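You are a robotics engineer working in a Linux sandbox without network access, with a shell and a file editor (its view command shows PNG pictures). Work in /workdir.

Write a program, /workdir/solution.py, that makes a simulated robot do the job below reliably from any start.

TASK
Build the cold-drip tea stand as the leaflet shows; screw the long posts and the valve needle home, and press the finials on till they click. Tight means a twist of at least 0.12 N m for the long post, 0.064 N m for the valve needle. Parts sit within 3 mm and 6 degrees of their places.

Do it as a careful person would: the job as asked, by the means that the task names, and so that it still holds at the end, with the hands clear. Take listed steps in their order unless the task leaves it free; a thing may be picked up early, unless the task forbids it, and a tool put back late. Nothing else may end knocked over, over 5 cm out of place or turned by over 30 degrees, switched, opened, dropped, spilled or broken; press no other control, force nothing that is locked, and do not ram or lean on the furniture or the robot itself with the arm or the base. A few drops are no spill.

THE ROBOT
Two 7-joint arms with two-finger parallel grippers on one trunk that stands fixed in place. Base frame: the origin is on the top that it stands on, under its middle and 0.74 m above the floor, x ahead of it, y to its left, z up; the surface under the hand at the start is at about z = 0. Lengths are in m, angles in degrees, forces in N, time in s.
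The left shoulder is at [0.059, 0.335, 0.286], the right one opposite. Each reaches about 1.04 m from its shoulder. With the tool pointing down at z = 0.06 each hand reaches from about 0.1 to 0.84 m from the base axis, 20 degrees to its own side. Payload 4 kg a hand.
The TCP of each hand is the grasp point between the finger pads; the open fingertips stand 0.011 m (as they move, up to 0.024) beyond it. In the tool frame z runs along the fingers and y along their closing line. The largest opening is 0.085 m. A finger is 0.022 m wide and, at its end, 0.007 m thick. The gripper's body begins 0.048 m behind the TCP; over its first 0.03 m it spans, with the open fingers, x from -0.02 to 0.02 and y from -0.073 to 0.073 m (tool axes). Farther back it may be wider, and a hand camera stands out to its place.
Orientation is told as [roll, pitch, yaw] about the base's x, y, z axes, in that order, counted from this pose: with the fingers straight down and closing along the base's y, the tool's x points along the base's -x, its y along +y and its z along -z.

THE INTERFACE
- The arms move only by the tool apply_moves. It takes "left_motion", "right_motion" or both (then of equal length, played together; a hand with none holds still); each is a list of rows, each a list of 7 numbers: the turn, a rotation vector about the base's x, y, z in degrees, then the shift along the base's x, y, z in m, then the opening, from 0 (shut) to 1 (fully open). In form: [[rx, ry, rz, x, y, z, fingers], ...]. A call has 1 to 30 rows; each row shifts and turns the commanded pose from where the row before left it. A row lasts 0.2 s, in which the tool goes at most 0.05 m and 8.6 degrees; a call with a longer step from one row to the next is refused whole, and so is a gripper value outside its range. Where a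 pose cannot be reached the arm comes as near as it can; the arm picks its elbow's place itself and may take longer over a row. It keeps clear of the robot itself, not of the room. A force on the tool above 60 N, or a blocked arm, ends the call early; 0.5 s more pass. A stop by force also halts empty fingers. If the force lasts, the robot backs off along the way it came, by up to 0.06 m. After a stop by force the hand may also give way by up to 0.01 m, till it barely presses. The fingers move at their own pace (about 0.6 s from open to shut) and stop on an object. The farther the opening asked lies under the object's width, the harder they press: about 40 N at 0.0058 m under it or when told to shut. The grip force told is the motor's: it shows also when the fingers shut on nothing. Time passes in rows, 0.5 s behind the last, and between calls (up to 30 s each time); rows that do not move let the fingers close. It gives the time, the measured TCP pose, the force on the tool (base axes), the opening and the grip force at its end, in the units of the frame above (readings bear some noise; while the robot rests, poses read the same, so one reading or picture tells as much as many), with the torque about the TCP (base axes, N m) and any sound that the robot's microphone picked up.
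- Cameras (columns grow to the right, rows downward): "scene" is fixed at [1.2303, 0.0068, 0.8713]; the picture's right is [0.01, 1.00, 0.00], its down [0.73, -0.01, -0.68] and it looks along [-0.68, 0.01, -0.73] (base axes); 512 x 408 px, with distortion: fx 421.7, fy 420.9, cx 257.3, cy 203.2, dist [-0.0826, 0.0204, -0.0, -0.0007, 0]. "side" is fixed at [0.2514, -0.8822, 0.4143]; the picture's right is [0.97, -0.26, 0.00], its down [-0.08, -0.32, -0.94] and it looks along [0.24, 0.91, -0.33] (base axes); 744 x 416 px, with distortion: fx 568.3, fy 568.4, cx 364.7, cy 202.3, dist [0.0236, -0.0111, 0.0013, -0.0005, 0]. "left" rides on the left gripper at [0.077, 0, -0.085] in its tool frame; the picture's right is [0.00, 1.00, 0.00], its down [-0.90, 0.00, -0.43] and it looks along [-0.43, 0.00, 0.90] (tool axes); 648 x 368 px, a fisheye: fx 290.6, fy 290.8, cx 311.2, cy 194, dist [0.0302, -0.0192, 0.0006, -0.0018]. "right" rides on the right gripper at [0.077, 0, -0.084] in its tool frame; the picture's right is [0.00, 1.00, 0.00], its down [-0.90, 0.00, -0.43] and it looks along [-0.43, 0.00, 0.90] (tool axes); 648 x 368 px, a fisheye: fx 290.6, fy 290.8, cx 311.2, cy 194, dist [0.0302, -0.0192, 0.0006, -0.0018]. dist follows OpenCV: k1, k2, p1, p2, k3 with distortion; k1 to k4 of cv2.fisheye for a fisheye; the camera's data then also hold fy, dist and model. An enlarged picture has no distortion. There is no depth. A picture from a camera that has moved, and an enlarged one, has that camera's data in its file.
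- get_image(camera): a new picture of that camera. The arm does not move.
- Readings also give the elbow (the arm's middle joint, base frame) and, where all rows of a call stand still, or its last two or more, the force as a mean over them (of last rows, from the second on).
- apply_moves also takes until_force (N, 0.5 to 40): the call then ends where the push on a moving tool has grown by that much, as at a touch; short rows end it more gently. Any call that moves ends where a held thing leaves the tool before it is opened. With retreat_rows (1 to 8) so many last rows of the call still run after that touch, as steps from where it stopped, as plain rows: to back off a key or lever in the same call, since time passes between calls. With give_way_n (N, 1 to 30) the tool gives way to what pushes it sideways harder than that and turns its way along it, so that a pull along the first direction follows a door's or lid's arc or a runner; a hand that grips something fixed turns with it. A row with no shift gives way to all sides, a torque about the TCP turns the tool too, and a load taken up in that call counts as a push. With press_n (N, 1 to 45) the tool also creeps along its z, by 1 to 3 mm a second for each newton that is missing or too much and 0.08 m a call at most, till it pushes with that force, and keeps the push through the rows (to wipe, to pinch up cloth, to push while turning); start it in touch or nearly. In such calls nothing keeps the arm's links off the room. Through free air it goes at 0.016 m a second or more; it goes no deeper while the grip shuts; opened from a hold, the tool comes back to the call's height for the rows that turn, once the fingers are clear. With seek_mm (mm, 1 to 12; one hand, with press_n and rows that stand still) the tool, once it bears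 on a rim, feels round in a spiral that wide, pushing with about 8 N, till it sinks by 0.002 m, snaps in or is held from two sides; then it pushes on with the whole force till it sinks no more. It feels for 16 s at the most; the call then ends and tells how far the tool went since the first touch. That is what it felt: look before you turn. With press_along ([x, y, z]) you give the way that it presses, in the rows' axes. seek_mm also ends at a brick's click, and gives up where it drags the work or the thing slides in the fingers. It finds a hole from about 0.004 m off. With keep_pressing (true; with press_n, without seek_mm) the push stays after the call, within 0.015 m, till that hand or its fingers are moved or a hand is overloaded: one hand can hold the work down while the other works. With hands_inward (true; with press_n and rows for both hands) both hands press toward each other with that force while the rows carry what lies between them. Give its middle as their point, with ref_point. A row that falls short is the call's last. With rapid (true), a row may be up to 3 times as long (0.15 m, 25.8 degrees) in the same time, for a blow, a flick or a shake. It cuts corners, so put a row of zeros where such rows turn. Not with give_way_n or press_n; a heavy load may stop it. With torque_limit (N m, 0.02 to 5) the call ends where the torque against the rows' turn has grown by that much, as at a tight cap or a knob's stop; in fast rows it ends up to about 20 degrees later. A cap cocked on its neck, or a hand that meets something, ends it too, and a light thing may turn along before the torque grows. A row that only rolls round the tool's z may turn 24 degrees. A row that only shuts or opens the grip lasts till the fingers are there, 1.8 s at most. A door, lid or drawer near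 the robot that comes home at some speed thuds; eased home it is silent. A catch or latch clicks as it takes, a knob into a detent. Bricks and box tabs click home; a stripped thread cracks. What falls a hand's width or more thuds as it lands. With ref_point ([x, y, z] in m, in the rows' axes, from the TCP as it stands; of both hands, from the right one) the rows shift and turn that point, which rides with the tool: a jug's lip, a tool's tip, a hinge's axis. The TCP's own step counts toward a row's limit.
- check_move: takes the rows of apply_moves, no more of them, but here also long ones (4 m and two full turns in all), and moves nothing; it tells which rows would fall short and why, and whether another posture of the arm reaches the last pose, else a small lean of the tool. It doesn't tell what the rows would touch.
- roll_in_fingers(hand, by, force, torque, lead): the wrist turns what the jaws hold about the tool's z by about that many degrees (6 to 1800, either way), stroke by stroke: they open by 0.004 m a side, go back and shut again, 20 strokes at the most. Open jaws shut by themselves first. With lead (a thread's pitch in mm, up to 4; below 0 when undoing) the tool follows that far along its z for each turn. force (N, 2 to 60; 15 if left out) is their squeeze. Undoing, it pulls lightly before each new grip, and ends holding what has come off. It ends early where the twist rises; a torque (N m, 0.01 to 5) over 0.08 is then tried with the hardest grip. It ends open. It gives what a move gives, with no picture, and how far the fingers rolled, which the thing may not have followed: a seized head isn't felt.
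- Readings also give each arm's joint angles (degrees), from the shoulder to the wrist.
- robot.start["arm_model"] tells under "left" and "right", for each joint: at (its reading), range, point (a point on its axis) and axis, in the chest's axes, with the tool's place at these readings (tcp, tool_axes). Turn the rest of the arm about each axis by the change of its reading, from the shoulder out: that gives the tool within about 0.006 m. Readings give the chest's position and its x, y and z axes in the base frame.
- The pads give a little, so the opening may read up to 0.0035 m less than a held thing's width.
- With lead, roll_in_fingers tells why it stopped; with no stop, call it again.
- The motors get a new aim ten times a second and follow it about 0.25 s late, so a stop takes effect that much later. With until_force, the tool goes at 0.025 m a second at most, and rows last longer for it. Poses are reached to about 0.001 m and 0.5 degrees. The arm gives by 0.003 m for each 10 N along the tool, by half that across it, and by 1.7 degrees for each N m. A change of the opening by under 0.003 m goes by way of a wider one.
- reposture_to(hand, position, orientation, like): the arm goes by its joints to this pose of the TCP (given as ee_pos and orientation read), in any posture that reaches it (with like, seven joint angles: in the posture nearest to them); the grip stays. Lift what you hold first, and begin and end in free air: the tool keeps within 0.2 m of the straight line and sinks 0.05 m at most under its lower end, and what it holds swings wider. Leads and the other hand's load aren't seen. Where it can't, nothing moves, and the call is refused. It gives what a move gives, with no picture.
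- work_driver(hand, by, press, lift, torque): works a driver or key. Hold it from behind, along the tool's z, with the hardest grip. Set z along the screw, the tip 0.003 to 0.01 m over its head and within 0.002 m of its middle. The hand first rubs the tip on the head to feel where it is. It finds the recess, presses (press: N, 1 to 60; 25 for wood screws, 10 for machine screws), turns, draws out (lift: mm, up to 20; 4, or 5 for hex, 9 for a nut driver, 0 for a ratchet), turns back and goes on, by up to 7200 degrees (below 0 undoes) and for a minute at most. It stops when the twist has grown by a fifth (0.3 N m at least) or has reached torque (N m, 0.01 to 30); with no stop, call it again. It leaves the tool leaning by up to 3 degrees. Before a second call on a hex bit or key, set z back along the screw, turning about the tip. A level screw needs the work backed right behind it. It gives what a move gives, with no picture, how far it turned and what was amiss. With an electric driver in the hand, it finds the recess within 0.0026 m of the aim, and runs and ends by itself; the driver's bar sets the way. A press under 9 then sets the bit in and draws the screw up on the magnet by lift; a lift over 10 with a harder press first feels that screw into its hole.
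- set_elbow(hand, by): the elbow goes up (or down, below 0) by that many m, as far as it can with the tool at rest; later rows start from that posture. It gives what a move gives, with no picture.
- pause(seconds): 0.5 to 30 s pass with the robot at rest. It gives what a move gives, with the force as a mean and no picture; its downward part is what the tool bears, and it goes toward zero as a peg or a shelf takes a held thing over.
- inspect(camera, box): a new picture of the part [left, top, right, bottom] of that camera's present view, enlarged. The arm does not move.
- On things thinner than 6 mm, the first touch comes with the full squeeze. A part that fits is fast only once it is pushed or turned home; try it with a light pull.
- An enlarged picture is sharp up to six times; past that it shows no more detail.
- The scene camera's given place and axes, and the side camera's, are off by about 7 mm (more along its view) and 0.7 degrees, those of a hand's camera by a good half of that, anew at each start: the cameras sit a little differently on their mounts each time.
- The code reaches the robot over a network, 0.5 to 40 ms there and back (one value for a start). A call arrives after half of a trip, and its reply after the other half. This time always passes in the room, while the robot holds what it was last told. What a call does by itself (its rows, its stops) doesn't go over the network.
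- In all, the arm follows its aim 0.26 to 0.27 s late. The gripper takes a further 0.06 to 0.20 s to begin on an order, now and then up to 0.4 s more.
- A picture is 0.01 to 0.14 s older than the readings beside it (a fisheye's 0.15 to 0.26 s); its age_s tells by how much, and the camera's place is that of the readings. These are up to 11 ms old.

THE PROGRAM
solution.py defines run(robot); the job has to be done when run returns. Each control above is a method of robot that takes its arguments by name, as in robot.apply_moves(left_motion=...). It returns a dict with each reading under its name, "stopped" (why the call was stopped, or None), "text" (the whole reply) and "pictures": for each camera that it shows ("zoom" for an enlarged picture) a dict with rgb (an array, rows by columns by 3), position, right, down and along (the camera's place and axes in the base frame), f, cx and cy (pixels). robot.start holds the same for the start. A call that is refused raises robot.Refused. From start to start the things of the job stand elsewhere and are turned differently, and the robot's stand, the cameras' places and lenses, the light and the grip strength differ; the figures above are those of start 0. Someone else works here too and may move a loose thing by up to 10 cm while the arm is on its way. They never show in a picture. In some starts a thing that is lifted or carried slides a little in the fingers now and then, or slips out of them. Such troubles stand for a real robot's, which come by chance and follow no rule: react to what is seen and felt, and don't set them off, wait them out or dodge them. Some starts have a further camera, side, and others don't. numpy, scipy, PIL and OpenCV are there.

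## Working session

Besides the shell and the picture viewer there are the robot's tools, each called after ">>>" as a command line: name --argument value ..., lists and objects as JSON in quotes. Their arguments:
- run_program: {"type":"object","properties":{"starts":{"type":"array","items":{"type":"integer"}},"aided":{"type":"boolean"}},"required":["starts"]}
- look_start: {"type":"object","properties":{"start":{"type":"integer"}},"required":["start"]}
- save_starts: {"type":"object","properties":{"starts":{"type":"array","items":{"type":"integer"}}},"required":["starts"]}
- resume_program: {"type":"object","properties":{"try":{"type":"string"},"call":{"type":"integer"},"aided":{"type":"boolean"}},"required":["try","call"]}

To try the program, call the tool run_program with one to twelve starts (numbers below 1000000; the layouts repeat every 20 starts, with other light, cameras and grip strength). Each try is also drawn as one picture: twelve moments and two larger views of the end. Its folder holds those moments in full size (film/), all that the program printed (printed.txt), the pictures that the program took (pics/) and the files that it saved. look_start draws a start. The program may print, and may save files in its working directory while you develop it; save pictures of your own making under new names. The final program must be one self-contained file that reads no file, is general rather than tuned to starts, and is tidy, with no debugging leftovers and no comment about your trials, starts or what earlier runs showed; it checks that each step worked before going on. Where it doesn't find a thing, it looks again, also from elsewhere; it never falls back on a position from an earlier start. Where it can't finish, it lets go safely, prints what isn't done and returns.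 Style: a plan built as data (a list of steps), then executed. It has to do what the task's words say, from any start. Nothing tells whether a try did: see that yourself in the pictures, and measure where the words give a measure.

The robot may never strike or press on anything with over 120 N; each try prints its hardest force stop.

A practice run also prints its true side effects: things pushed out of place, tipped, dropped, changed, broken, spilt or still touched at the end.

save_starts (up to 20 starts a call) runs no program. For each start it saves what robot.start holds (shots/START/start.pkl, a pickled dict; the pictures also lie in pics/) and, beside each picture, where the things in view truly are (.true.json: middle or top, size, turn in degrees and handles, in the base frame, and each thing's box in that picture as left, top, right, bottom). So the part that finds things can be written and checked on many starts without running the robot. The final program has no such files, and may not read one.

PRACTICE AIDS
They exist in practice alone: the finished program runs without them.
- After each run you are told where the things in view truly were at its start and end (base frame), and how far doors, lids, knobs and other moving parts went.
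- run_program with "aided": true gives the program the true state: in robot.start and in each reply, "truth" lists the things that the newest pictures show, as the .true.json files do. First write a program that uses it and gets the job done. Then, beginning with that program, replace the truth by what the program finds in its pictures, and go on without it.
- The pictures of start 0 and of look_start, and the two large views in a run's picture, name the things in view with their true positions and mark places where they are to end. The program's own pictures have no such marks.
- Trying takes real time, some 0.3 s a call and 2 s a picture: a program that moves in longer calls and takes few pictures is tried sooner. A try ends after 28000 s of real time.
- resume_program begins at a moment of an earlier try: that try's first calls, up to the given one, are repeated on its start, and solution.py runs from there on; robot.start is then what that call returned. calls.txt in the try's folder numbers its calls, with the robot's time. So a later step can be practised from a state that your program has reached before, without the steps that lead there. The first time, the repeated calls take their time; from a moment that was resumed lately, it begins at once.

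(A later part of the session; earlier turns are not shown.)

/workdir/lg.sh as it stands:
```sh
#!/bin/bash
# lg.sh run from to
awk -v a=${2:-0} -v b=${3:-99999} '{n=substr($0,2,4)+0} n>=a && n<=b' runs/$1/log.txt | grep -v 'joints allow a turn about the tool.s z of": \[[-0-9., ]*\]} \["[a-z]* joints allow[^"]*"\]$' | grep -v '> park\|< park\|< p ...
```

```bash
cd /workdir; W=220 ./lg.sh 017_start103 60 200 | grep -v "^\[ *[0-9]* *[0-9.]*\] *fit " | head -150
```

```text
[ 61 102.7] apply R n13 d[-26.6 49.9 0. ] -> [364.5 39.2 94.5] [ -0.1 0.1 163.1] w85.2 g0 F[-0.3 -0.3 0.1] Tz0.00 
[ 62 102.7] look right [403. 26. 10.] r140 dist174 f330
[ 64 105.9] apply R n13 d[49.9 26.6 -0. ] -> [414.7 65.7 93.5] [-0.2 0.1 73.2] w85.2 g0 F[ 0.1 0.9 -0.5] Tz0.01 
[ 65 105.9] look right [403. 26. 10.] r140 dist173 f328
[ 65 105.9] < calibrate . [view59,view62,view65] (403.3,26.3,10.0 h35.8) = (403.2,26.4,10.0 h35.7)
[ 65 105.9] mount [-0.12 2.17 -0.37] [-0.03 -0.05 0.09]
[ 65 105.9] truth stand plinth [-0.2 0.6 0.5] yaw 36.0 tilt 0 z [0.01, 0.037]
[ 65 105.9] < calibrate_on right plinth(403.3,26.3,10.0 h35.8)s1.00 [[0.170,90],[0.170,0],[0.170,-90]] = True
[ 67 110.6] apply R n19 d[ 56.7 -518.9 296.9] -> [ 472.1 -454.5 392. ] [ -0.1 0. 163.2] w85.2 g0 F[ 0.5 -0.7 -0.3] Tz-0.03 
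[ 68 113.5] repos R n1 d[0 0 0] -> [ 471.5 -454.7 391.7] [ -0.1 -0.3 163.2] w85.2 g0 F[0. 0.6 0.3] Tz-0.02 
[ 70 117.7] apply L n18 d[ -56.9 -466.4 -296.9] -> [415.6 -11.3 92.5] [ -0.1 -0.2 -73. ] w85.2 g0 F[ 0. -0.4 1. ] Tz-0.02 
[ 71 117.7] look left [403. 26. 10.] r140 dist171 f327
[ 73 120.9] apply L n13 d[-49.9 26.6 0. ] -> [364.2 14.6 93.4] [ 0. 0. -163.2] w85.2 g0 F[ 0.3 0.1 -0.1] Tz0.00 
[ 74 120.9] look left [403. 26. 10.] r140 dist172 f329
[ 76 124.2] apply L n13 d[26.6 49.9 0. ] -> [389.5 65. 94.1] [ -0.1 0.1 107.1] w85.2 g0 F[-0.6 0.6 0.5] Tz0.00 
[ 77 124.2] look left [403. 26. 10.] r140 dist173 f330
[ 77 124.2] < calibrate . [view71,view74,view77] (403.2,26.4,10.0 h35.7) = (404.1,26.3,10.0 h35.9)
[ 77 124.2] mount [0.93 1.57 1.89] [-0.05 -0.03 -0.06]
[ 77 124.2] truth stand plinth [-1.1 0.7 0.5] yaw 36.0 tilt 0 z [0.01, 0.037]
[ 77 124.2] < calibrate_on left plinth(403.2,26.4,10.0 h35.7)s1.00 [[0.170,90],[0.170,0],[0.170,-90]] = True
[ 77 124.2] < lay_plinth = plinth(404.1,26.3,10.0 h35.9)s1.00 cpu1.0
[ 77 124.2] < carry_out = True cpu30.2
[ 77 124.2] > carry_out long post@75,16
[ 77 124.2] > fetch job(st0 m0 t0)
[ 77 124.2] < choose_grasp [long post(252.7,-82.1,10.0 h0.0)s0.52,long post(201.1,-130.5,10.0 h0.5)s0.51] [0] list24 0.029 = [left,long post(252.7,-82.1,10.0 h0.0)s0.52,Grasp(t0 o40 held(0.0,0.0,91.2 z=(0.000,0.000,-1.00
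[ 77 124.2] > pick left long post(252.7,-82.1,10.0 h0.0)s0.52 Grasp(t0 o40 held(0.0,0.0,91.2 z=(0.000,0.000,-1.000) h180.0))
[ 79 127.9] apply L n12 d[-138.8 -146.7 71.2] -> [253.5 -83.7 164.9] [-0.1 -0.2 95.6] w40.3 g0 F[ 0.2 0.8 -0.2] Tz-0.04 
[ 80 127.9] look left [253. -82. 70.] r81 dist195 f739
[ 80 127.9] < confirm left long post(252.7,-82.1,10.0 h0.0)s0.52 = True
[ 80 127.9] truth long post [-0.9 0.4 0. ] yaw 45.0 tilt 0 z [0.01, 0.13]
[ 81 131.3] apply L n14 d[ -1.6 2.3 -63.7] {'until_force': 4.0} -> [249.7 -80.5 102.3] [ 0.1 0.1 95.2] w40.3 g0 F[-0.2 -0.9 0. ] Tz0.00 
[ 82 132.3] apply L n2 d[-2.2 0.9 1.1] -> [249.2 -80. 104.4] [-0.2 0.2 95.3] w22.1 g27 F[1.5 0.2 1. ] Tz0.03 
[ 83 134.4] apply L n8 d[ 0. 0. 65.] -> [248.2 -79.2 168. ] [ 0.1 0.2 95.1] w22.1 g27 F[-0.3 -0.6 0.1] Tz0.00 
[ 83 134.4] > insert job(st0 m0 t0)
[ 85 138.3] apply L n16 d[210.8 192.3 -17.9] -> [458.2 112.7 152.1] [-0.3 0.2 95.5] w22.1 g27 F[ 1.1 0. -0.4] Tz0.02 
[ 86 138.3] look left [465. 70. 103.] r110 dist138 f339
[ 86 138.3] held (0.5,-1.2,93.7 z=(-0.007,0.011,-1.000) h179.8)
[ 86 138.3] truth long post [ 0. -0.6 0.6] yaw 45.0 tilt 1 z [0.059, 0.18]
[ 86 138.3] < hover left list24 0.025 = [(464.8,70.3,30.0 h95.9),view86]
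[ 86 138.3] < measure_seat job(st0 m1 t0) view86 (460.0,112.1,58.4 z=(-0.017,0.009,1.000) h95.7) = (464.3,70.1,30.0 h36.0)
[ 87 140.9] apply L n9 d[ 3.6 -41.8 -0.7] {'until_force': 4.0} -> [463. 71.2 149.3] [ 0.7 -0.1 95.2] w22.1 g27 F[1. 0. 0.1] Tz0.01 
[ 88 142.1] apply L n3 d[ 1.1 -1.2 -13.6] {'until_force': 4.0} -> [463.4 69.4 136.5] [ 0.9 -0.7 95.7] w22.1 g27 F[-0.2 0.7 -1.1] Tz0.02 
[ 89 144.4] apply L n9 d[ 0.4 0.3 -16.4] {'until_force': 4.0} -> [464.1 71.6 123.2] [ 0.7 -0.7 95.7] w22.1 g27 F[-0.7 3.2 1.2] Tz0.00 STOP  9 (left hand)
[ 89 144.4] < insert = None
[ 89 144.4] > screw_home job(st2 m0 t0)
[ 89 144.4] < room_to_turn left long post(464.3,70.1,30.0 h95.7)s0.52 (464.1,72.3,123.2 z=(0.000,-0.000,-1.000) h-84.3) = [-296,296]
[ 90 145.6] apply L n2 d[0. 0. 0.] -> [464.6 70.9 122.8] [ 0.7 -0.7 95.7] w35.1 g0 F[ 0.5 -0.5 0.1] Tz-0.02 
[ 91 147.9] apply L n7 d[-0. 0.7 0. ] {'rapid': True} -> [464.5 70.9 123.8] [ -0.1 0. -143.6] w35.1 g0 F[-0.4 0.5 0. ] Tz-0.02 
[ 92 148.8] apply L n2 d[ 0.4 -1.4 0.6] -> [463.8 70.4 124.9] [ -0.3 0.1 -143.6] w21.6 g27 F[-2.6 1.3 2.7] Tz-0.01 
[ 93 155.7] apply L n30 d[0. 0. 0.] {'press_n': np.float64(10.0), 'torque_limit': 0.17} -> [464.5 70.5 124.3] [0.1 0. 8.4] w21.6 g27 F[-2.6 5. 12.3] Tz-0.01 
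[ 93 155.7] < twist 208 8 10.000 0.170 = [208.000,False]
[ 94 157.1] apply L n2 d[0. 0. 6.] -> [464.3 69.3 124.3] [0.1 0. 8.4] w33.6 g0 F[-0.3 0.5 -0.2] Tz-0.03 
[ 95 161.2] apply L n12 d[-0.4 1.8 -1.1] {'rapid': True} -> [464.8 71.6 124.7] [ 0. 0.2 -120.5] w33.6 g0 F[-0.8 0.5 0.7] Tz0.00 
[ 96 162.2] apply L n2 d[ 0.7 -0.7 1.5] -> [464.8 71.4 125.1] [ -0.2 0.2 -120.5] w22.0 g27 F[-1.8 1.8 0.7] Tz0.04 
[ 97 169.0] apply L n30 d[0. 0. 0.] {'press_n': np.float64(10.0), 'torque_limit': 0.17} -> [463.6 69.8 124.5] [-0.1 0.4 31.7] w22.0 g27 F[-5.4 2. 9.5] Tz0.02 
[ 97 169.0] < twist 208 8 10.000 0.170 = [207.802,False]
[ 98 169.9] apply L n2 d[0. 0. 6.] -> [465.6 70.4 123.4] [-0.1 0.4 31.7] w34.8 g0 F[-0.5 0.4 0.1] Tz-0.03 
[ 99 173.9] apply L n12 d[ 0.5 2.5 -1.3] {'rapid': True} -> [466.1 72.7 124.4] [ 0.3 -0.1 -106.1] w34.8 g0 F[0.3 1. 0.8] Tz0.01 
[ 100 174.9] apply L n2 d[2. 0.4 1.2] -> [465.7 73.3 125.5] [ -0.1 -0.2 -106. ] w21.5 g27 F[-5.2 2.4 1. ] Tz0.00 
[ 101 181.7] apply L n30 d[0. 0. 0.] {'press_n': np.float64(10.0), 'torque_limit': 0.17} -> [462.5 68.3 124.7] [-0.2 0.5 45.7] w21.5 g26 F[-9.4 -4. 9.8] Tz0.00 
[ 101 181.7] < twist 208 8 10.000 0.170 = [208.300,False]
[ 102 183.2] apply L n2 d[0. 0. 6.] -> [467.4 72.5 124.8] [-0.4 0. 45.7] w33.2 g0 F[-0.5 -0.1 0. ] Tz0.01 
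[ 103 187.3] apply L n11 d[-3.3 -0.2 -1.6] {'rapid': True} -> [464. 73.1 124.5] [ 0.3 -0.2 -94.7] w33.2 g0 F[ 1.1 -0.4 -0.3] Tz0.00 
[ 104 188.3] apply L n2 d[-0.1 0.8 1.3] -> [464.5 73.2 124.7] [ 0.4 -0.2 -94.7] w21.5 g27 F[ 3.3 -0.2 0.1] Tz0.01 
[ 105 195.1] apply L n30 d[0. 0. 0.] {'press_n': np.float64(10.0), 'torque_limit': 0.17} -> [463.1 69. 124. ] [-0.3 0.2 57. ] w21.5 g26 F[-3.6 -5. 11.1] Tz0.02 
[ 105 195.1] < twist 208 8 10.000 0.170 = [208.299,False]
[ 106 196.6] apply L n2 d[0. 0. 6.] -> [465.3 73.2 123.9] [-0.3 0.1 57. ] w33.3 g0 F[-0.6 -0.2 0.5] Tz-0.01 
[ 107 200.6] apply L n11 d[ 1. 3.3 -0.8] {'rapid': True} -> [465.5 78. 122.5] [ 0.2 -0.2 -88.9] w33.3 g0 F[ 0.8 0.5 -0.5] Tz0.01 
[ 108 201.5] apply L n2 d[ 1.4 5.7 -0.7] -> [464.4 80.2 122.3] [ 0.1 -0.9 -89.1] w21.9 g27 F[-1. -5.8 -1.2] Tz-0.01 
[ 109 210.4] apply L n30 d[0. 0. 0.] {'press_n': np.float64(10.0), 'torque_limit': 0.17} -> [463.8 78.8 120.2] [-0.3 0. 63.3] w21.9 g27 F[-4.7 -5. 11.6] Tz0.08 
[ 109 210.4] < twist 208 8 10.000 0.170 = [207.604,False]
[ 110 211.3] apply L n2 d[0. 0. 6.] -> [465.6 83.3 121.5] [ 0. -0.3 63.3] w33.5 g0 F[-0.4 -0.3 -0.6] Tz0.02 
[ 111 215.5] apply L n11 d[ 0.3 -6.5 3. ] {'rapid': True} -> [466.3 78. 123. ] [ 0. -0.5 -81.1] w33.5 g0 F[-0.4 0.6 -0.8] Tz0.02 
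[ 112 216.2] apply L n1 d[-2.2 -5.7 0.2] -> [464.4 70.9 123.3] [ 0. 0.3 -81.6] w33.5 g0 F[-0.2 -0.2 0.8] Tz-0.03 
[ 113 217.2] apply L n2 d[ 0.3 -1.4 0.1] -> [467.9 70.7 124.3] [ 0.4 0.3 -81.7] w18.9 g27 F[ 6.2 1.1 -0.5] Tz-0.07 
[ 114 218.9] apply L n30 d[0. 0. 0.] {'press_n': np.float64(10.0), 'torque_limit': 0.17} -> [464.6 65.2 118.5] [ 0.3 -0.1 -84.4] w0.1 g22 F[-0.2 -0.5 -0.6] Tz0.00 STOP  6 (left hand): the held thing left the tool; the co
[ 114 218.9] < twist TROUBLE it slipped out of the fingers
[ 114 218.9] < screw_home TROUBLE it slipped out of the fingers
[ 114 218.9] SAY long post: it slipped out of the fingers
[ 114 218.9] > check_fit job(st3 m0 t1040)
[ 115 221.8] apply L n12 d[ 0. 0. 101.5] -> [465.8 66.1 218.9] [ 0.3 -0.1 -84.4] w0.1 g22 F[ 0.2 0. -0.3] Tz0.04 
[ 117 222.8] apply L n2 d[ 3.6 -34.9 5. ] -> [469. 30.6 224.6] [ 0.3 0.1 -84.5] w0.1 g22 F[ 0.3 -0.1 -0.6] Tz-0.01 
[ 118 222.8] look left [464. 70. 150.] r110 dist163 f404
[ 118 222.8] < measure_seat job(st3 m0 t1040) view118 (464.3,70.1,30.0 h95.7) = (474.3,77.8,30.0 h36.6)
[ 120 225.6] apply L n10 d[34.8 29.9 40. ] -> [505.1 61.3 264.1] [ 0.4 0.2 -14.4] w0.1 g22 F[-0.9 -1.5 -0.6] Tz0.02 
[ 121 225.6] look left [464. 70. 150.] r110 dist201 f504
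[ 123 230.0] apply L n19 d[-74.8 -7.3 0. ] -> [428.9 54.3 263.9] [ 0.2 0.1 -154.7] w0.1 g21 F[ 0.5 -0.4 1. ] Tz-0.03 
[ 124 230.0] look left [464. 70. 150.] r110 dist202 f504
[ 124 230.0] < check_fit = None
[ 124 230.0] > grip_from_above job(st3 m0 t1040)
[ 124 230.0] < choose_grasp [long post(475.6,78.7,30.0 h95.7)s1.00] [0] list24 0.025 = [left,long post(475.6,78.7,30.0 h95.7)s1.00,Grasp(t0 o40 held(0.0,0.0,91.2 z=(0.000,0.000,-1.000) h180.0))]
[ 126 232.0] apply L n4 d[ 47.3 25.8 -78.8] -> [478.1 78.8 185.8] [ -0.1 0. -152.8] w40.1 g0 F[ 0. 0.3 -0.2] Tz-0.01 
[ 127 232.0] look left [476. 79. 90.] r81 dist196 f745
[ 127 232.0] < confirm left long post(475.6,78.7,30.0 h95.7)s1.00 = True
[ 127 232.0] truth long post [-1.4 1. -3. ] yaw 107.0 tilt 0 z [0.027, 0.147]
[ 128 235.7] apply L n15 d[-10.7 7.2 -64.6] {'until_force': 4.0} -> [464. 86.3 121.2] [ -0.1 -0.1 -152.2] w40.1 g0 F[-0.5 -0.4 -0.3] Tz-0.01 
[ 129 236.6] apply L n2 d[-3.4 0.3 0. ] -> [462.4 85.5 120.9] [ 0.2 0. -152.3] w21.6 g27 F[ 5.1 -1. -0.2] Tz-0.02 
[ 129 236.6] < grip_from_above = None
[ 129 236.6] > screw_home job(st3 m0 t1040)
[ 129 236.6] < room_to_turn left long post(467.4,86.0,30.0 h95.9)s1.00 (466.6,87.5,120.9 z=(-0.000,0.000,-1.000) h27.7) = [-296,296]
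[ 130 237.6] apply L n2 d[-1.6 -0.8 -0.3] -> [459.7 84.8 121. ] [ 0.2 0. -152.3] w33.7 g0 F[ 0. -0.6 0.6] Tz0.01 
[ 131 239.8] apply L n5 d[4.2 2. 0. ] {'rapid': True} -> [463.7 87. 120.2] [ 0.3 0.3 -64.9] w33.7 g0 F[-0.4 -0.6 -0.2] Tz0.01 
[ 132 240.7] apply L n2 d[-2.9 -0.5 -0.7] -> [464.3 88. 120.8] [ 0.7 0.2 -64.8] w21.4 g26 F[6.2 0.7 1.4] Tz-0.02 
[ 133 247.6] apply L n30 d[0. 0. 0.] {'press_n': np.float64(10.0), 'torque_limit': 0.17} -> [464.4 86.7 119.9] [-0.3 0. 87.1] w21.4 g27 F[ 2.5 1.9 10.8] Tz0.02 
[ 133 247.6] < twist 208 8 10.000 0.170 = [208.096,False]
[ 134 248.5] apply L n2 d[0. 0. 6.] -> [460.6 86.8 119.5] [-0.1 -0.5 87.1] w33.7 g0 F[-0.8 0.2 0.4] Tz0.01 
[ 135 252.1] apply L n10 d[2.2 0.8 1. ] {'rapid': True} -> [463.2 87. 120.3] [ 0.2 -0.4 -85.7] w33.7 g0 F[-0.2 0.2 -0.2] Tz-0.02 
[ 136 253.0] apply L n2 d[-3.4 -0.5 -0.6] -> [463.2 88.5 120.8] [ 0.6 -0.7 -85.6] w21.6 g27 F[4.8 2. 0.5] Tz0.04 
[ 137 259.8] apply L n30 d[0. 0. 0.] {'press_n': np.float64(10.0), 'torque_limit': 0.17} -> [463.4 88.7 119.7] [-0.1 -0.3 77.1] w21.6 g27 F[ 0.6 -0.2 -0.1] Tz-0.10 STOP  30 (left hand): the torque grew by the amount aske
[ 137 259.8] < twist 208 8 10.000 0.170 = [197.311,True]
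[ 138 261.0] apply L n2 d[0. 0. 0.] -> [463.5 88.7 119.7] [-0.1 -0.3 77.1] w33.8 g0 F[-0.8 0.4 0.4] Tz-0.01 
[ 139 264.9] apply L n11 d[ 3.2 -1.2 1.2] {'rapid': True} -> [466.1 89.1 120.9] [ 0. 0.1 -80.2] w33.8 g0 F[ 0.5 -0.2 -0.1] Tz0.01 
[ 140 265.9] apply L n2 d[-0.5 1.6 0. ] -> [463.9 88.4 121.3] [ -0.3 0. -80.1] w21.4 g27 F[-2.8 -2. 1.5] Tz0.03 
[ 141 267.6] apply L n30 d[0. 0. 0.] {'press_n': np.float64(10.0), 'torque_limit': 0.17} -> [463.9 88.4 121.3] [ -0.2 0. -81.7] w21.4 g27 F[-1. -0.1 0.7] Tz-0.06 STOP  6 (left hand): the torque grew by the amount asked; 
[ 141 267.6] < twist 208 3 10.000 0.170 = [1.600,True]
[ 141 267.6] < screw_home = None
[ 141 267.6] > check_fit job(st4 m0 t1447)
[ 142 268.7] apply L n2 d[0. 0. 0.] -> [463.9 88.5 121.2] [ -0.2 0. -81.7] w33.5 g0 F[-0.1 -0.9 -0.2] Tz0.02 
[ 143 271.5] apply L n11 d[ 0. 0. 98.7] -> [464.5 89. 219.9] [ -0.1 0. -81.7] w33.5 g0 F[-0.5 0. 0.3] Tz-0.01 
[ 145 272.7] apply L n3 d[ 16.1 -50.2 5. ] -> [477.6 38.4 223.9] [ -0.2 0.1 -81.7] w33.5 g0 F[ 0.5 0. -0.1] Tz0.02 
[ 146 272.7] look left [474. 78. 150.] r110 dist162 f402
[ 146 272.7] < measure_seat job(st4 m0 t1447) view146 (474.3,77.8,30.0 h95.9) = (473.4,78.3,26.0 h36.6)
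[ 148 275.4] apply L n10 d[33.4 31.5 40. ] -> [513.7 69.2 263.9] [ 0.1 -0.2 -11.4] w33.5 g0 F[-0.3 -0.1 0.2] Tz0.02 
[ 149 275.4] look left [474. 78. 150.] r110 dist201 f502
[ 151 279.8] apply L n19 d[-74.4 -10.9 0. ] -> [439.6 59. 265.5] [ 0. -0.1 -151.6] w33.5 g0 F[ 0.4 -0.3 0.4] Tz0.00 
[ 152 279.8] look left [474. 78. 150.] r110 dist203 f507
[ 152 279.8] < check_fit = None
[ 152 279.8] < carry_out = True cpu2.6
[ 152 279.8] > carry_out long post@-75,16
[ 152 279.8] > fetch job(st0 m0 t0)
[ 152 279.8] < choose_grasp [long post(201.1,-130.5,10.0 h0.5)s0.51] [0] list24 0.029 = [left,long post(201.1,-130.5,10.0 h0.5)s0.51,Grasp(t0 o40 held(0.0,0.0,91.2 z=(0.000,0.000,-1.000) h180.0))] cpu5.3
[ 152 279.8] > pick left long post(201.1,-130.5,10.0 h0.5)s0.51 Grasp(t0 o40 held(0.0,0.0,91.2 z=(0.000,0.000,-1.000) h180.0))
[ 154 292.3] apply L n30 d[-216.3 -172.2 -83.6] -> [ 223.7 -112.1 181.2] [ 0.2 -0.2 -31.2] w40.6 g0 F[ 0.2 -0.5 -0.4] Tz0.02 
[ 155 294.0] apply L n6 d[-21.6 -17.2 -15.2] -> [ 202.5 -129.5 165.4] [ -0.1 0.1 -55. ] w40.6 g0 F[ 0.2 0.7 -1.1] Tz-0.02 
[ 156 294.0] look left [ 201. -131. 70.] r81 dist195 f738
[ 156 294.0] < confirm left long post(201.1,-130.5,10.0 h0.5)s0.51 = True
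[ 156 294.0] truth long post [-1. 0.3 -0. ] yaw 45.0 tilt 0 z [0.01, 0.13]
[ 157 297.5] apply L n14 d[ 0.5 -1.8 -64.2] {'until_force': 4.0} -> [ 203.8 -131.4 101.6] [ -0.1 0.1 -54.9] w40.6 g0 F[0.3 0.5 0. ] Tz-0.03 
[ 158 298.4] apply L n2 d[ 0.8 -0.1 0.4] -> [ 203.6 -131.4 101.6] [ -0.1 0.1 -54.9] w21.6 g27 F[-0.8 0. 0.2] Tz-0.02 
[ 159 300.6] apply L n8 d[ 0. 0. 65.] -> [ 203.6 -130.8 167.8] [ -0.2 0.1 -55. ] w21.6 g27 F[ 0.3 1. -0.9] Tz-0.02 
[ 159 300.6] > insert job(st0 m0 t0)
[ 161 307.8] apply L n30 d[ 36.6 186.3 133.4] -> [240.6 53.3 299.6] [ -0.1 -0.5 164.9] w21.6 g27 F[-1.4 -0.6 -0.7] Tz-0.01 
[ 162 312.1] apply L n19 d[ 127.7 -103.7 -153.4] -> [369. -52. 147.7] [ -0.1 -0.1 -68.4] w21.6 g26 F[ 0. -0.4 -1.1] Tz0.01 
[ 163 312.1] look left [353. -11. 102.] r110 dist133 f326
[ 163 312.1] held (0.2,0.7,91.2 z=(-0.003,-0.003,-1.000) h-179.9)
[ 163 312.1] truth long post [-1.4 1.9 -0.5] yaw 32.0 tilt 1 z [0.056, 0.176]
[ 163 312.1] < hover left list24 0.025 = [(353.0,-11.2,30.0 h-68.4),view163]
[ 163 312.1] < measure_seat job(st0 m1 t0) view163 (369.5,-51.8,56.5 z=(-0.001,-0.002,1.000) h-68.5) = (352.6,-10.6,30.0 h36.6)
[ 164 314.8] apply L n9 d[-15.9 38.1 -0.4] {'until_force': 4.0} -> [350.5 -12.8 145.8] [ -0.1 0. -68.5] w21.6 g27 F[ 0.3 -0.6 0. ] Tz-0.02 
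[ 165 315.9] apply L n3 d[ 1.7 2.2 -12.6] {'until_force': 4.0} -> [352.9 -10.1 133.8] [ -0.1 -0.5 -68.5] w21.6 g27 F[-0.3 0.2 -0.5] Tz0.00 
```

```bash
cd /workdir; grep -n "SAY" runs/017_start111/log.txt runs/017_start119/log.txt runs/017_start106/log.txt runs/017_start101/log.txt runs/017_start108/log.txt runs/017_start102/log.txt | cut -c1-170; W=200 ./lg.sh 017_start111 78 125 | head -80
```

```text
runs/017_start111/log.txt:225:[ 143  305.2]   SAY long post: it does not go in
runs/017_start111/log.txt:249:[ 151  329.4]   SAY long post: it does not go in
runs/017_start111/log.txt:386:[ 225  500.8]   SAY coaster: it slipped out of the fingers
runs/017_start111/log.txt:544:[ 385  733.6]   SAY coaster: it is not to be seen
runs/017_start111/log.txt:691:[ 536  931.7]   SAY coaster: it is not to be seen
runs/017_start111/log.txt:819:[ 670 1092.1]   SAY coaster: it is not to be seen
runs/017_start111/log.txt:945:[ 802 1270.2]   SAY coaster: it is not to be seen
runs/017_start119/log.txt:403:[ 295  577.4]   SAY coaster: there is no way to its place
runs/017_start119/log.txt:407:[ 295  577.4]   SAY coaster: there is no way to its place
runs/017_start119/log.txt:899:[ 531  951.4]   SAY short post: the fingers did not close on it
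runs/017_start119/log.txt:1312:[ 718 1292.4]   SAY needle: no hand gets hold of it from above
runs/017_start119/log.txt:1331:[ 725 1296.0]   SAY needle: no hand gets hold of it from above
runs/017_start119/log.txt:1351:[ 732 1299.7]   SAY needle: no hand gets hold of it from above
runs/017_start119/log.txt:1371:[ 739 1303.3]   SAY needle: no hand gets hold of it from above
runs/017_start119/log.txt:1391:[ 746 1307.0]   SAY needle: no hand gets hold of it from above
runs/017_start119/log.txt:1411:[ 753 1310.6]   SAY needle: no hand gets hold of it from above
runs/017_start106/log.txt:409:[ 286  551.3]   SAY beaker: it slipped out of the fingers
runs/017_start106/log.txt:1007:[ 598 1042.5]   SAY finial: the fingers met something
runs/017_start106/log.txt:1398:[ 792 1392.3] SAY The stand is built.
runs/017_start101/log.txt:954:[ 500  919.2]   SAY finial: there is no way to its place
runs/017_start101/log.txt:1249:[ 640 1185.0] SAY The stand is built.
runs/017_start108/log.txt:960:[ 478  908.1] SAY The stand is built.
runs/017_start102/log.txt:741:[ 361  701.5]   SAY finial: there is no way to its place
runs/017_start102/log.txt:745:[ 361  701.5]   SAY finial: there is no way to its place
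runs/017_start102/log.txt:748:[ 361  701.5]   SAY finial: there is no place to set it down
runs/017_start102/log.txt:751:[ 361  701.5]   SAY finial: there is no place to set it down
runs/017_start102/log.txt:754:[ 361  701.5]   SAY finial: there is no place to set it down
runs/017_start102/log.txt:757:[ 361  701.5]   SAY finial: there is no place to set it down
runs/017_start102/log.txt:760:[ 361  701.5]   SAY finial: there is no place to set it down
runs/017_start102/log.txt:762:[ 361  701.5] SAY Not done: finial, finial, tank, needle, lid
runs/017_start102/log.txt:766:[ 361  701.5]   SAY left hand: there is no place to set it down
[ 79 131.1] apply L n14 d[-221. -172.6 71.2] -> [251. -78.3 163.7] [ 0. -0.1 89.3] w40.5 g0 F[-0.1 -0.8 0.5] Tz-0.01 
[ 80 131.1] look left [251. -81. 70.] r81 dist200 f729
[ 80 131.1] fit confirm q1.00 d [-0.2 0.2 0. ] rot [-0. 0. -0.]
[ 80 131.1] < confirm left long post(251.4,-80.8,10.0 h0.2)s0.70 = True
[ 80 131.1] truth long post [ 0.9 -1.5 -0. ] yaw 45.0 tilt 0 z [0.01, 0.13]
[ 81 134.6] apply L n14 d[ -0.9 -1.2 -62.5] {'until_force': 4.0} -> [249.4 -82.2 103.7] [ 0.1 -0.1 89.3] w40.5 g0 F[ 0.2 -0.8 -0.1] Tz0.00 
[ 82 135.5] apply L n2 d[-0.7 -2.7 2.5] -> [249.4 -84.5 105.5] [-0.2 -0.2 89.4] w22.1 g32 F[1.6 0.3 0.1] Tz-0.02 
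[ 83 137.7] apply L n8 d[ 0. 0. 65.] -> [248. -84.9 171.5] [ 0.1 -0.1 89.3] w22.1 g33 F[-0.1 0.7 -0.6] Tz-0.03 
[ 83 137.7] > insert job(st0 m0 t0)
[ 85 141.9] apply L n18 d[286.2 224.1 -18.2] -> [535.7 139.5 151.6] [-0.3 -0.1 90.1] w22.1 g32 F[-0.6 0.8 -0.1] Tz-0.01 
[ 86 141.9] look left [536. 107. 103.] r110 dist148 f345
[ 86 141.9] fit measure_load q0.80 d [-0.1 -0.8 -0.1] rot [-0.3 -0.1 0. ]
[ 86 141.9] held (-3.9,0.3,95.6 z=(-0.009,-0.001,-1.000) h180.0)
[ 86 141.9] truth long post [ 0.4 -1.9 0. ] yaw 46.0 tilt 1 z [0.056, 0.177]
[ 86 141.9] < hover left list24 0.025 = [(535.8,106.8,30.0 h90.1),view86]
[ 86 141.9] fit measure_stand q0.92 d [ 0.6 -0.2 -0. ] rot [-0. 0. 0.]
[ 86 141.9] < measure_seat job(st0 m1 t0) view86 (535.9,143.5,56.0 z=(-0.004,0.007,1.000) h90.1) = (536.5,106.6,30.0 h45.2)
[ 87 144.2] apply L n8 d[ 1. -39.9 0.1] {'until_force': 4.0} -> [536.3 99.7 152.9] [ 0. -0.6 90.2] w22.1 g33 F[ 0.2 0.2 -0.3] Tz0.01 
[ 88 145.5] apply L n4 d[ 0.4 2.3 -15.3] {'until_force': 4.0} -> [536. 101.5 138.1] [-0.2 -0.1 90.2] w22.1 g33 F[-0.7 -0.3 0. ] Tz0.01 
[ 89 147.3] apply L n9 d[ 0.3 0.2 -16.3] {'until_force': 4.0} -> [535.9 102.2 131.7] [-0.2 -0.1 90.1] w22.1 g32 F[-0.6 -0.7 -0.2] Tz0.04 STOP  6 (left hand)
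[ 90 148.9] apply L n5 d[0. 0. 0.] {'press_n': 8} -> [537.3 103.4 125.4] [-0.2 -0.2 90.3] w22.1 g33 F[0.8 3.8 7.7] Tz-0.02 
[ 90 148.9] < insert = None
[ 90 148.9] > screw_home job(st2 m0 t0)
[ 90 148.9] < room_to_turn left long post(536.5,106.6,30.0 h90.1)s0.70 (537.3,107.6,125.4 z=(-0.000,-0.000,-1.000) h-89.7) = [-296,296]
[ 91 150.4] apply L n2 d[0. 0. 4.8] -> [535.6 102.4 125.8] [-0.2 -0.2 90.3] w34.7 g0 F[-0.6 0.1 0.7] Tz0.00 
[ 92 153.1] apply L n8 d[-0. 4.2 0. ] {'rapid': True} -> [536.8 106.3 125.4] [ 0.2 -0.3 -125. ] w34.7 g0 F[-0.1 -0.2 0.7] Tz-0.02 
[ 93 154.0] apply L n2 d[-0.5 -1.3 0. ] -> [536.9 105.7 126. ] [ 0.3 -0.2 -125. ] w21.8 g33 F[3.1 0.4 0.3] Tz-0.02 
[ 94 160.8] apply L n30 d[0. 0. 0.] {'press_n': np.float64(10.0), 'torque_limit': 0.17} -> [537.5 106.2 125.2] [-0.4 -0.2 27. ] w21.8 g33 F[1.5 1.3 9.8] Tz0.02 
[ 94 160.8] < twist 208 8 10.000 0.170 = [208.002,False]
[ 95 161.8] apply L n2 d[0. 0. 6.] -> [535.9 105.6 124.4] [-0.3 0.1 26.7] w34.3 g0 F[-0.5 0. -0.2] Tz0.02 
[ 96 166.4] apply L n13 d[-0.2 1.4 0.2] {'rapid': True} -> [535. 106.8 125. ] [ 0.3 0.4 -90.1] w34.3 g0 F[ 0.1 0.4 -0.8] Tz-0.01 
[ 97 167.3] apply L n2 d[-2.3 -0.8 -0.4] -> [536.4 107.2 125.4] [ 0.6 0.8 -90.4] w22.0 g32 F[6.8 2.2 0.9] Tz0.01 
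[ 98 174.1] apply L n30 d[0. 0. 0.] {'press_n': np.float64(10.0), 'torque_limit': 0.17} -> [535.8 105.7 124.4] [-0.3 -0.4 62. ] w21.8 g33 F[ 2.2 1.3 10.6] Tz0.03 
[ 98 174.1] < twist 208 8 10.000 0.170 = [207.596,False]
[ 99 175.1] apply L n2 d[0. 0. 6.] -> [533.7 105.5 123.4] [ 0.4 -0.3 61.5] w33.8 g0 F[-0.2 0.2 0. ] Tz-0.02 
[ 100 179.2] apply L n11 d[1.5 1.9 1. ] {'rapid': True} -> [534.4 107. 124.7] [ 0.5 0.2 -86.8] w33.8 g0 F[-0.3 -0.2 -0.5] Tz0.00 
[ 101 180.1] apply L n2 d[-2.9 -0.6 -0.7] -> [535.3 108.2 125.2] [ 0.9 0.3 -87.1] w21.7 g33 F[6.5 2. 0.2] Tz0.05 
[ 102 186.9] apply L n30 d[0. 0. 0.] {'press_n': np.float64(10.0), 'torque_limit': 0.17} -> [535. 106.9 124.2] [-0.4 -0.4 65.2] w21.7 g33 F[1.7 1. 9.4] Tz0.03 
[ 102 186.9] < twist 208 8 10.000 0.170 = [207.698,False]
[ 103 188.4] apply L n2 d[0. 0. 6.] -> [531.7 106.7 123.2] [ 0. -0.1 64.7] w33.8 g0 F[ 0.2 -0.2 -0.6] Tz0.04 
[ 104 192.3] apply L n11 d[2.3 0.7 1.2] {'rapid': True} -> [534.1 107.3 124.8] [ 0.4 -0.1 -89. ] w33.8 g0 F[ 0.4 -0.7 -0.4] Tz0.01 
[ 105 193.3] apply L n2 d[-3.2 -0.3 -0.6] -> [533.8 108.3 124.9] [ 1. 0.2 -89.4] w22.0 g33 F[6.2 1.1 0.2] Tz0.01 
[ 106 200.1] apply L n30 d[0. 0. 0.] {'press_n': np.float64(10.0), 'torque_limit': 0.17} -> [534.4 109.4 123.9] [-0.2 -0.4 62.9] w21.7 g33 F[2.3 3.9 9.4] Tz0.00 
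[ 106 200.1] < twist 208 8 10.000 0.170 = [207.699,False]
[ 107 201.1] apply L n2 d[0. 0. 6.] -> [530.9 106.6 123.7] [ 0.1 -0.1 62.9] w33.5 g0 F[0. 1.6 0.1] Tz-0.01 
[ 108 205.1] apply L n11 d[ 2.9 -1.8 1.5] {'rapid': True} -> [533.4 105.1 125. ] [ 0.4 0.4 -86.7] w33.5 g0 F[-0.3 0.3 -0.5] Tz-0.01 
[ 109 206.1] apply L n2 d[-3.9 -2.5 -0.4] -> [533.2 105.5 125.2] [ 0.6 0.6 -86.9] w21.9 g33 F[ 7.6 4.1 -0.1] Tz-0.03 
[ 110 213.1] apply L n30 d[0. 0. 0.] {'press_n': np.float64(10.0), 'torque_limit': 0.17} -> [535. 111.8 124.1] [-0.1 -1.2 65.5] w21.9 g33 F[ 3. 14.2 10.4] Tz0.00 
[ 110 213.1] < twist 208 8 10.000 0.170 = [207.600,False]
[ 111 214.6] apply L n2 d[0. 0. 6.] -> [529.8 102.4 124.2] [ 0.2 -0.3 65.1] w33.6 g0 F[-0.9 0. 0.3] Tz0.00 
[ 112 218.5] apply L n11 d[7.5 5.2 1.2] {'rapid': True} -> [537.4 107.5 125.6] [ -0.1 0.1 -86.2] w33.6 g0 F[ 0.5 -0.3 -0.4] Tz0.02 
[ 113 219.5] apply L n2 d[ 0.1 -0.1 0.2] -> [534.1 107. 125.7] [ -0.5 0.1 -86.2] w21.6 g32 F[-8.4 1.2 1.6] Tz0.02 
[ 114 226.3] apply L n30 d[0. 0. 0.] {'press_n': np.float64(10.0), 'torque_limit': 0.17} -> [535.6 109.9 124.9] [ 0.2 -0.3 66. ] w21.6 g33 F[-7.6 4.7 10.6] Tz0.03 
[ 114 226.3] < twist 208 8 10.000 0.170 = [207.797,False]
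[ 115 227.8] apply L n2 d[0. 0. 6.] -> [537.8 107.5 125.6] [-0.1 0. 65.6] w33.4 g0 F[1.4 0.1 0.4] Tz0.03 
[ 116 231.9] apply L n11 d[ 1.7 -2.3 0.5] {'rapid': True} -> [538.8 105.7 127.4] [ -0.2 0.4 -82.1] w33.4 g0 F[1. 0.3 0.7] Tz0.00 
[ 117 232.9] apply L n2 d[ 1.5 -1.9 2. ] -> [537.1 103.4 128.4] [ -0.8 0.9 -82.6] w21.6 g33 F[-8.5 1.4 0.2] Tz0.03 
[ 118 240.2] apply L n30 d[0. 0. 0.] {'press_n': np.float64(10.0), 'torque_limit': 0.17} -> [538. 109.8 126.6] [ 0.6 -0.3 81.9] w21.6 g33 F[-2.2 1.3 0. ] Tz-0.14 STOP  29 (left hand): the torque grew 
[ 118 240.2] < twist 208 8 10.000 0.170 = [195.507,True]
[ 119 241.4] apply L n2 d[0. 0. 0.] -> [539.2 109.5 127.4] [ 0.6 -0.3 82.4] w33.9 g0 F[ 1. -0.1 -0.3] Tz0.01 
[ 120 245.2] apply L n10 d[-0.7 -2.2 -1.2] {'rapid': True} -> [538. 106.9 126.3] [ 0.3 -0.2 -81.8] w33.9 g0 F[-0.5 0.4 -0.3] Tz0.04 
[ 121 246.2] apply L n2 d[ 0.7 -0.7 0.9] -> [537.8 106.5 126.6] [ 0. -0.1 -81.4] w22.0 g33 F[-3. 1. 1.] Tz-0.12 
[ 122 247.9] apply L n30 d[0. 0. 0.] {'press_n': np.float64(10.0), 'torque_limit': 0.17} -> [537.5 106.2 126.3] [ 0.3 -0.4 -83.1] w22.0 g33 F[-0.5 -0.6 1. ] Tz-0.05 STOP  6 (left hand): the torque gre
[ 122 247.9] < twist 208 3 10.000 0.170 = [1.700,True]
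[ 122 247.9] < screw_home = None
[ 122 247.9] > check_fit job(st4 m0 t1444)
[ 123 249.1] apply L n2 d[0. 0. 0.] -> [537.5 106.3 126.2] [ 0.3 -0.4 -82.6] w33.5 g0 F[ 0.4 -0.1 0.1] Tz0.02 
[ 124 251.8] apply L n11 d[ 0. 0. 93.7] -> [538. 107.1 220.4] [ 0.3 -0.4 -82.6] w33.5 g0 F[ 0.2 -0.4 -0.7] Tz0.02 
```

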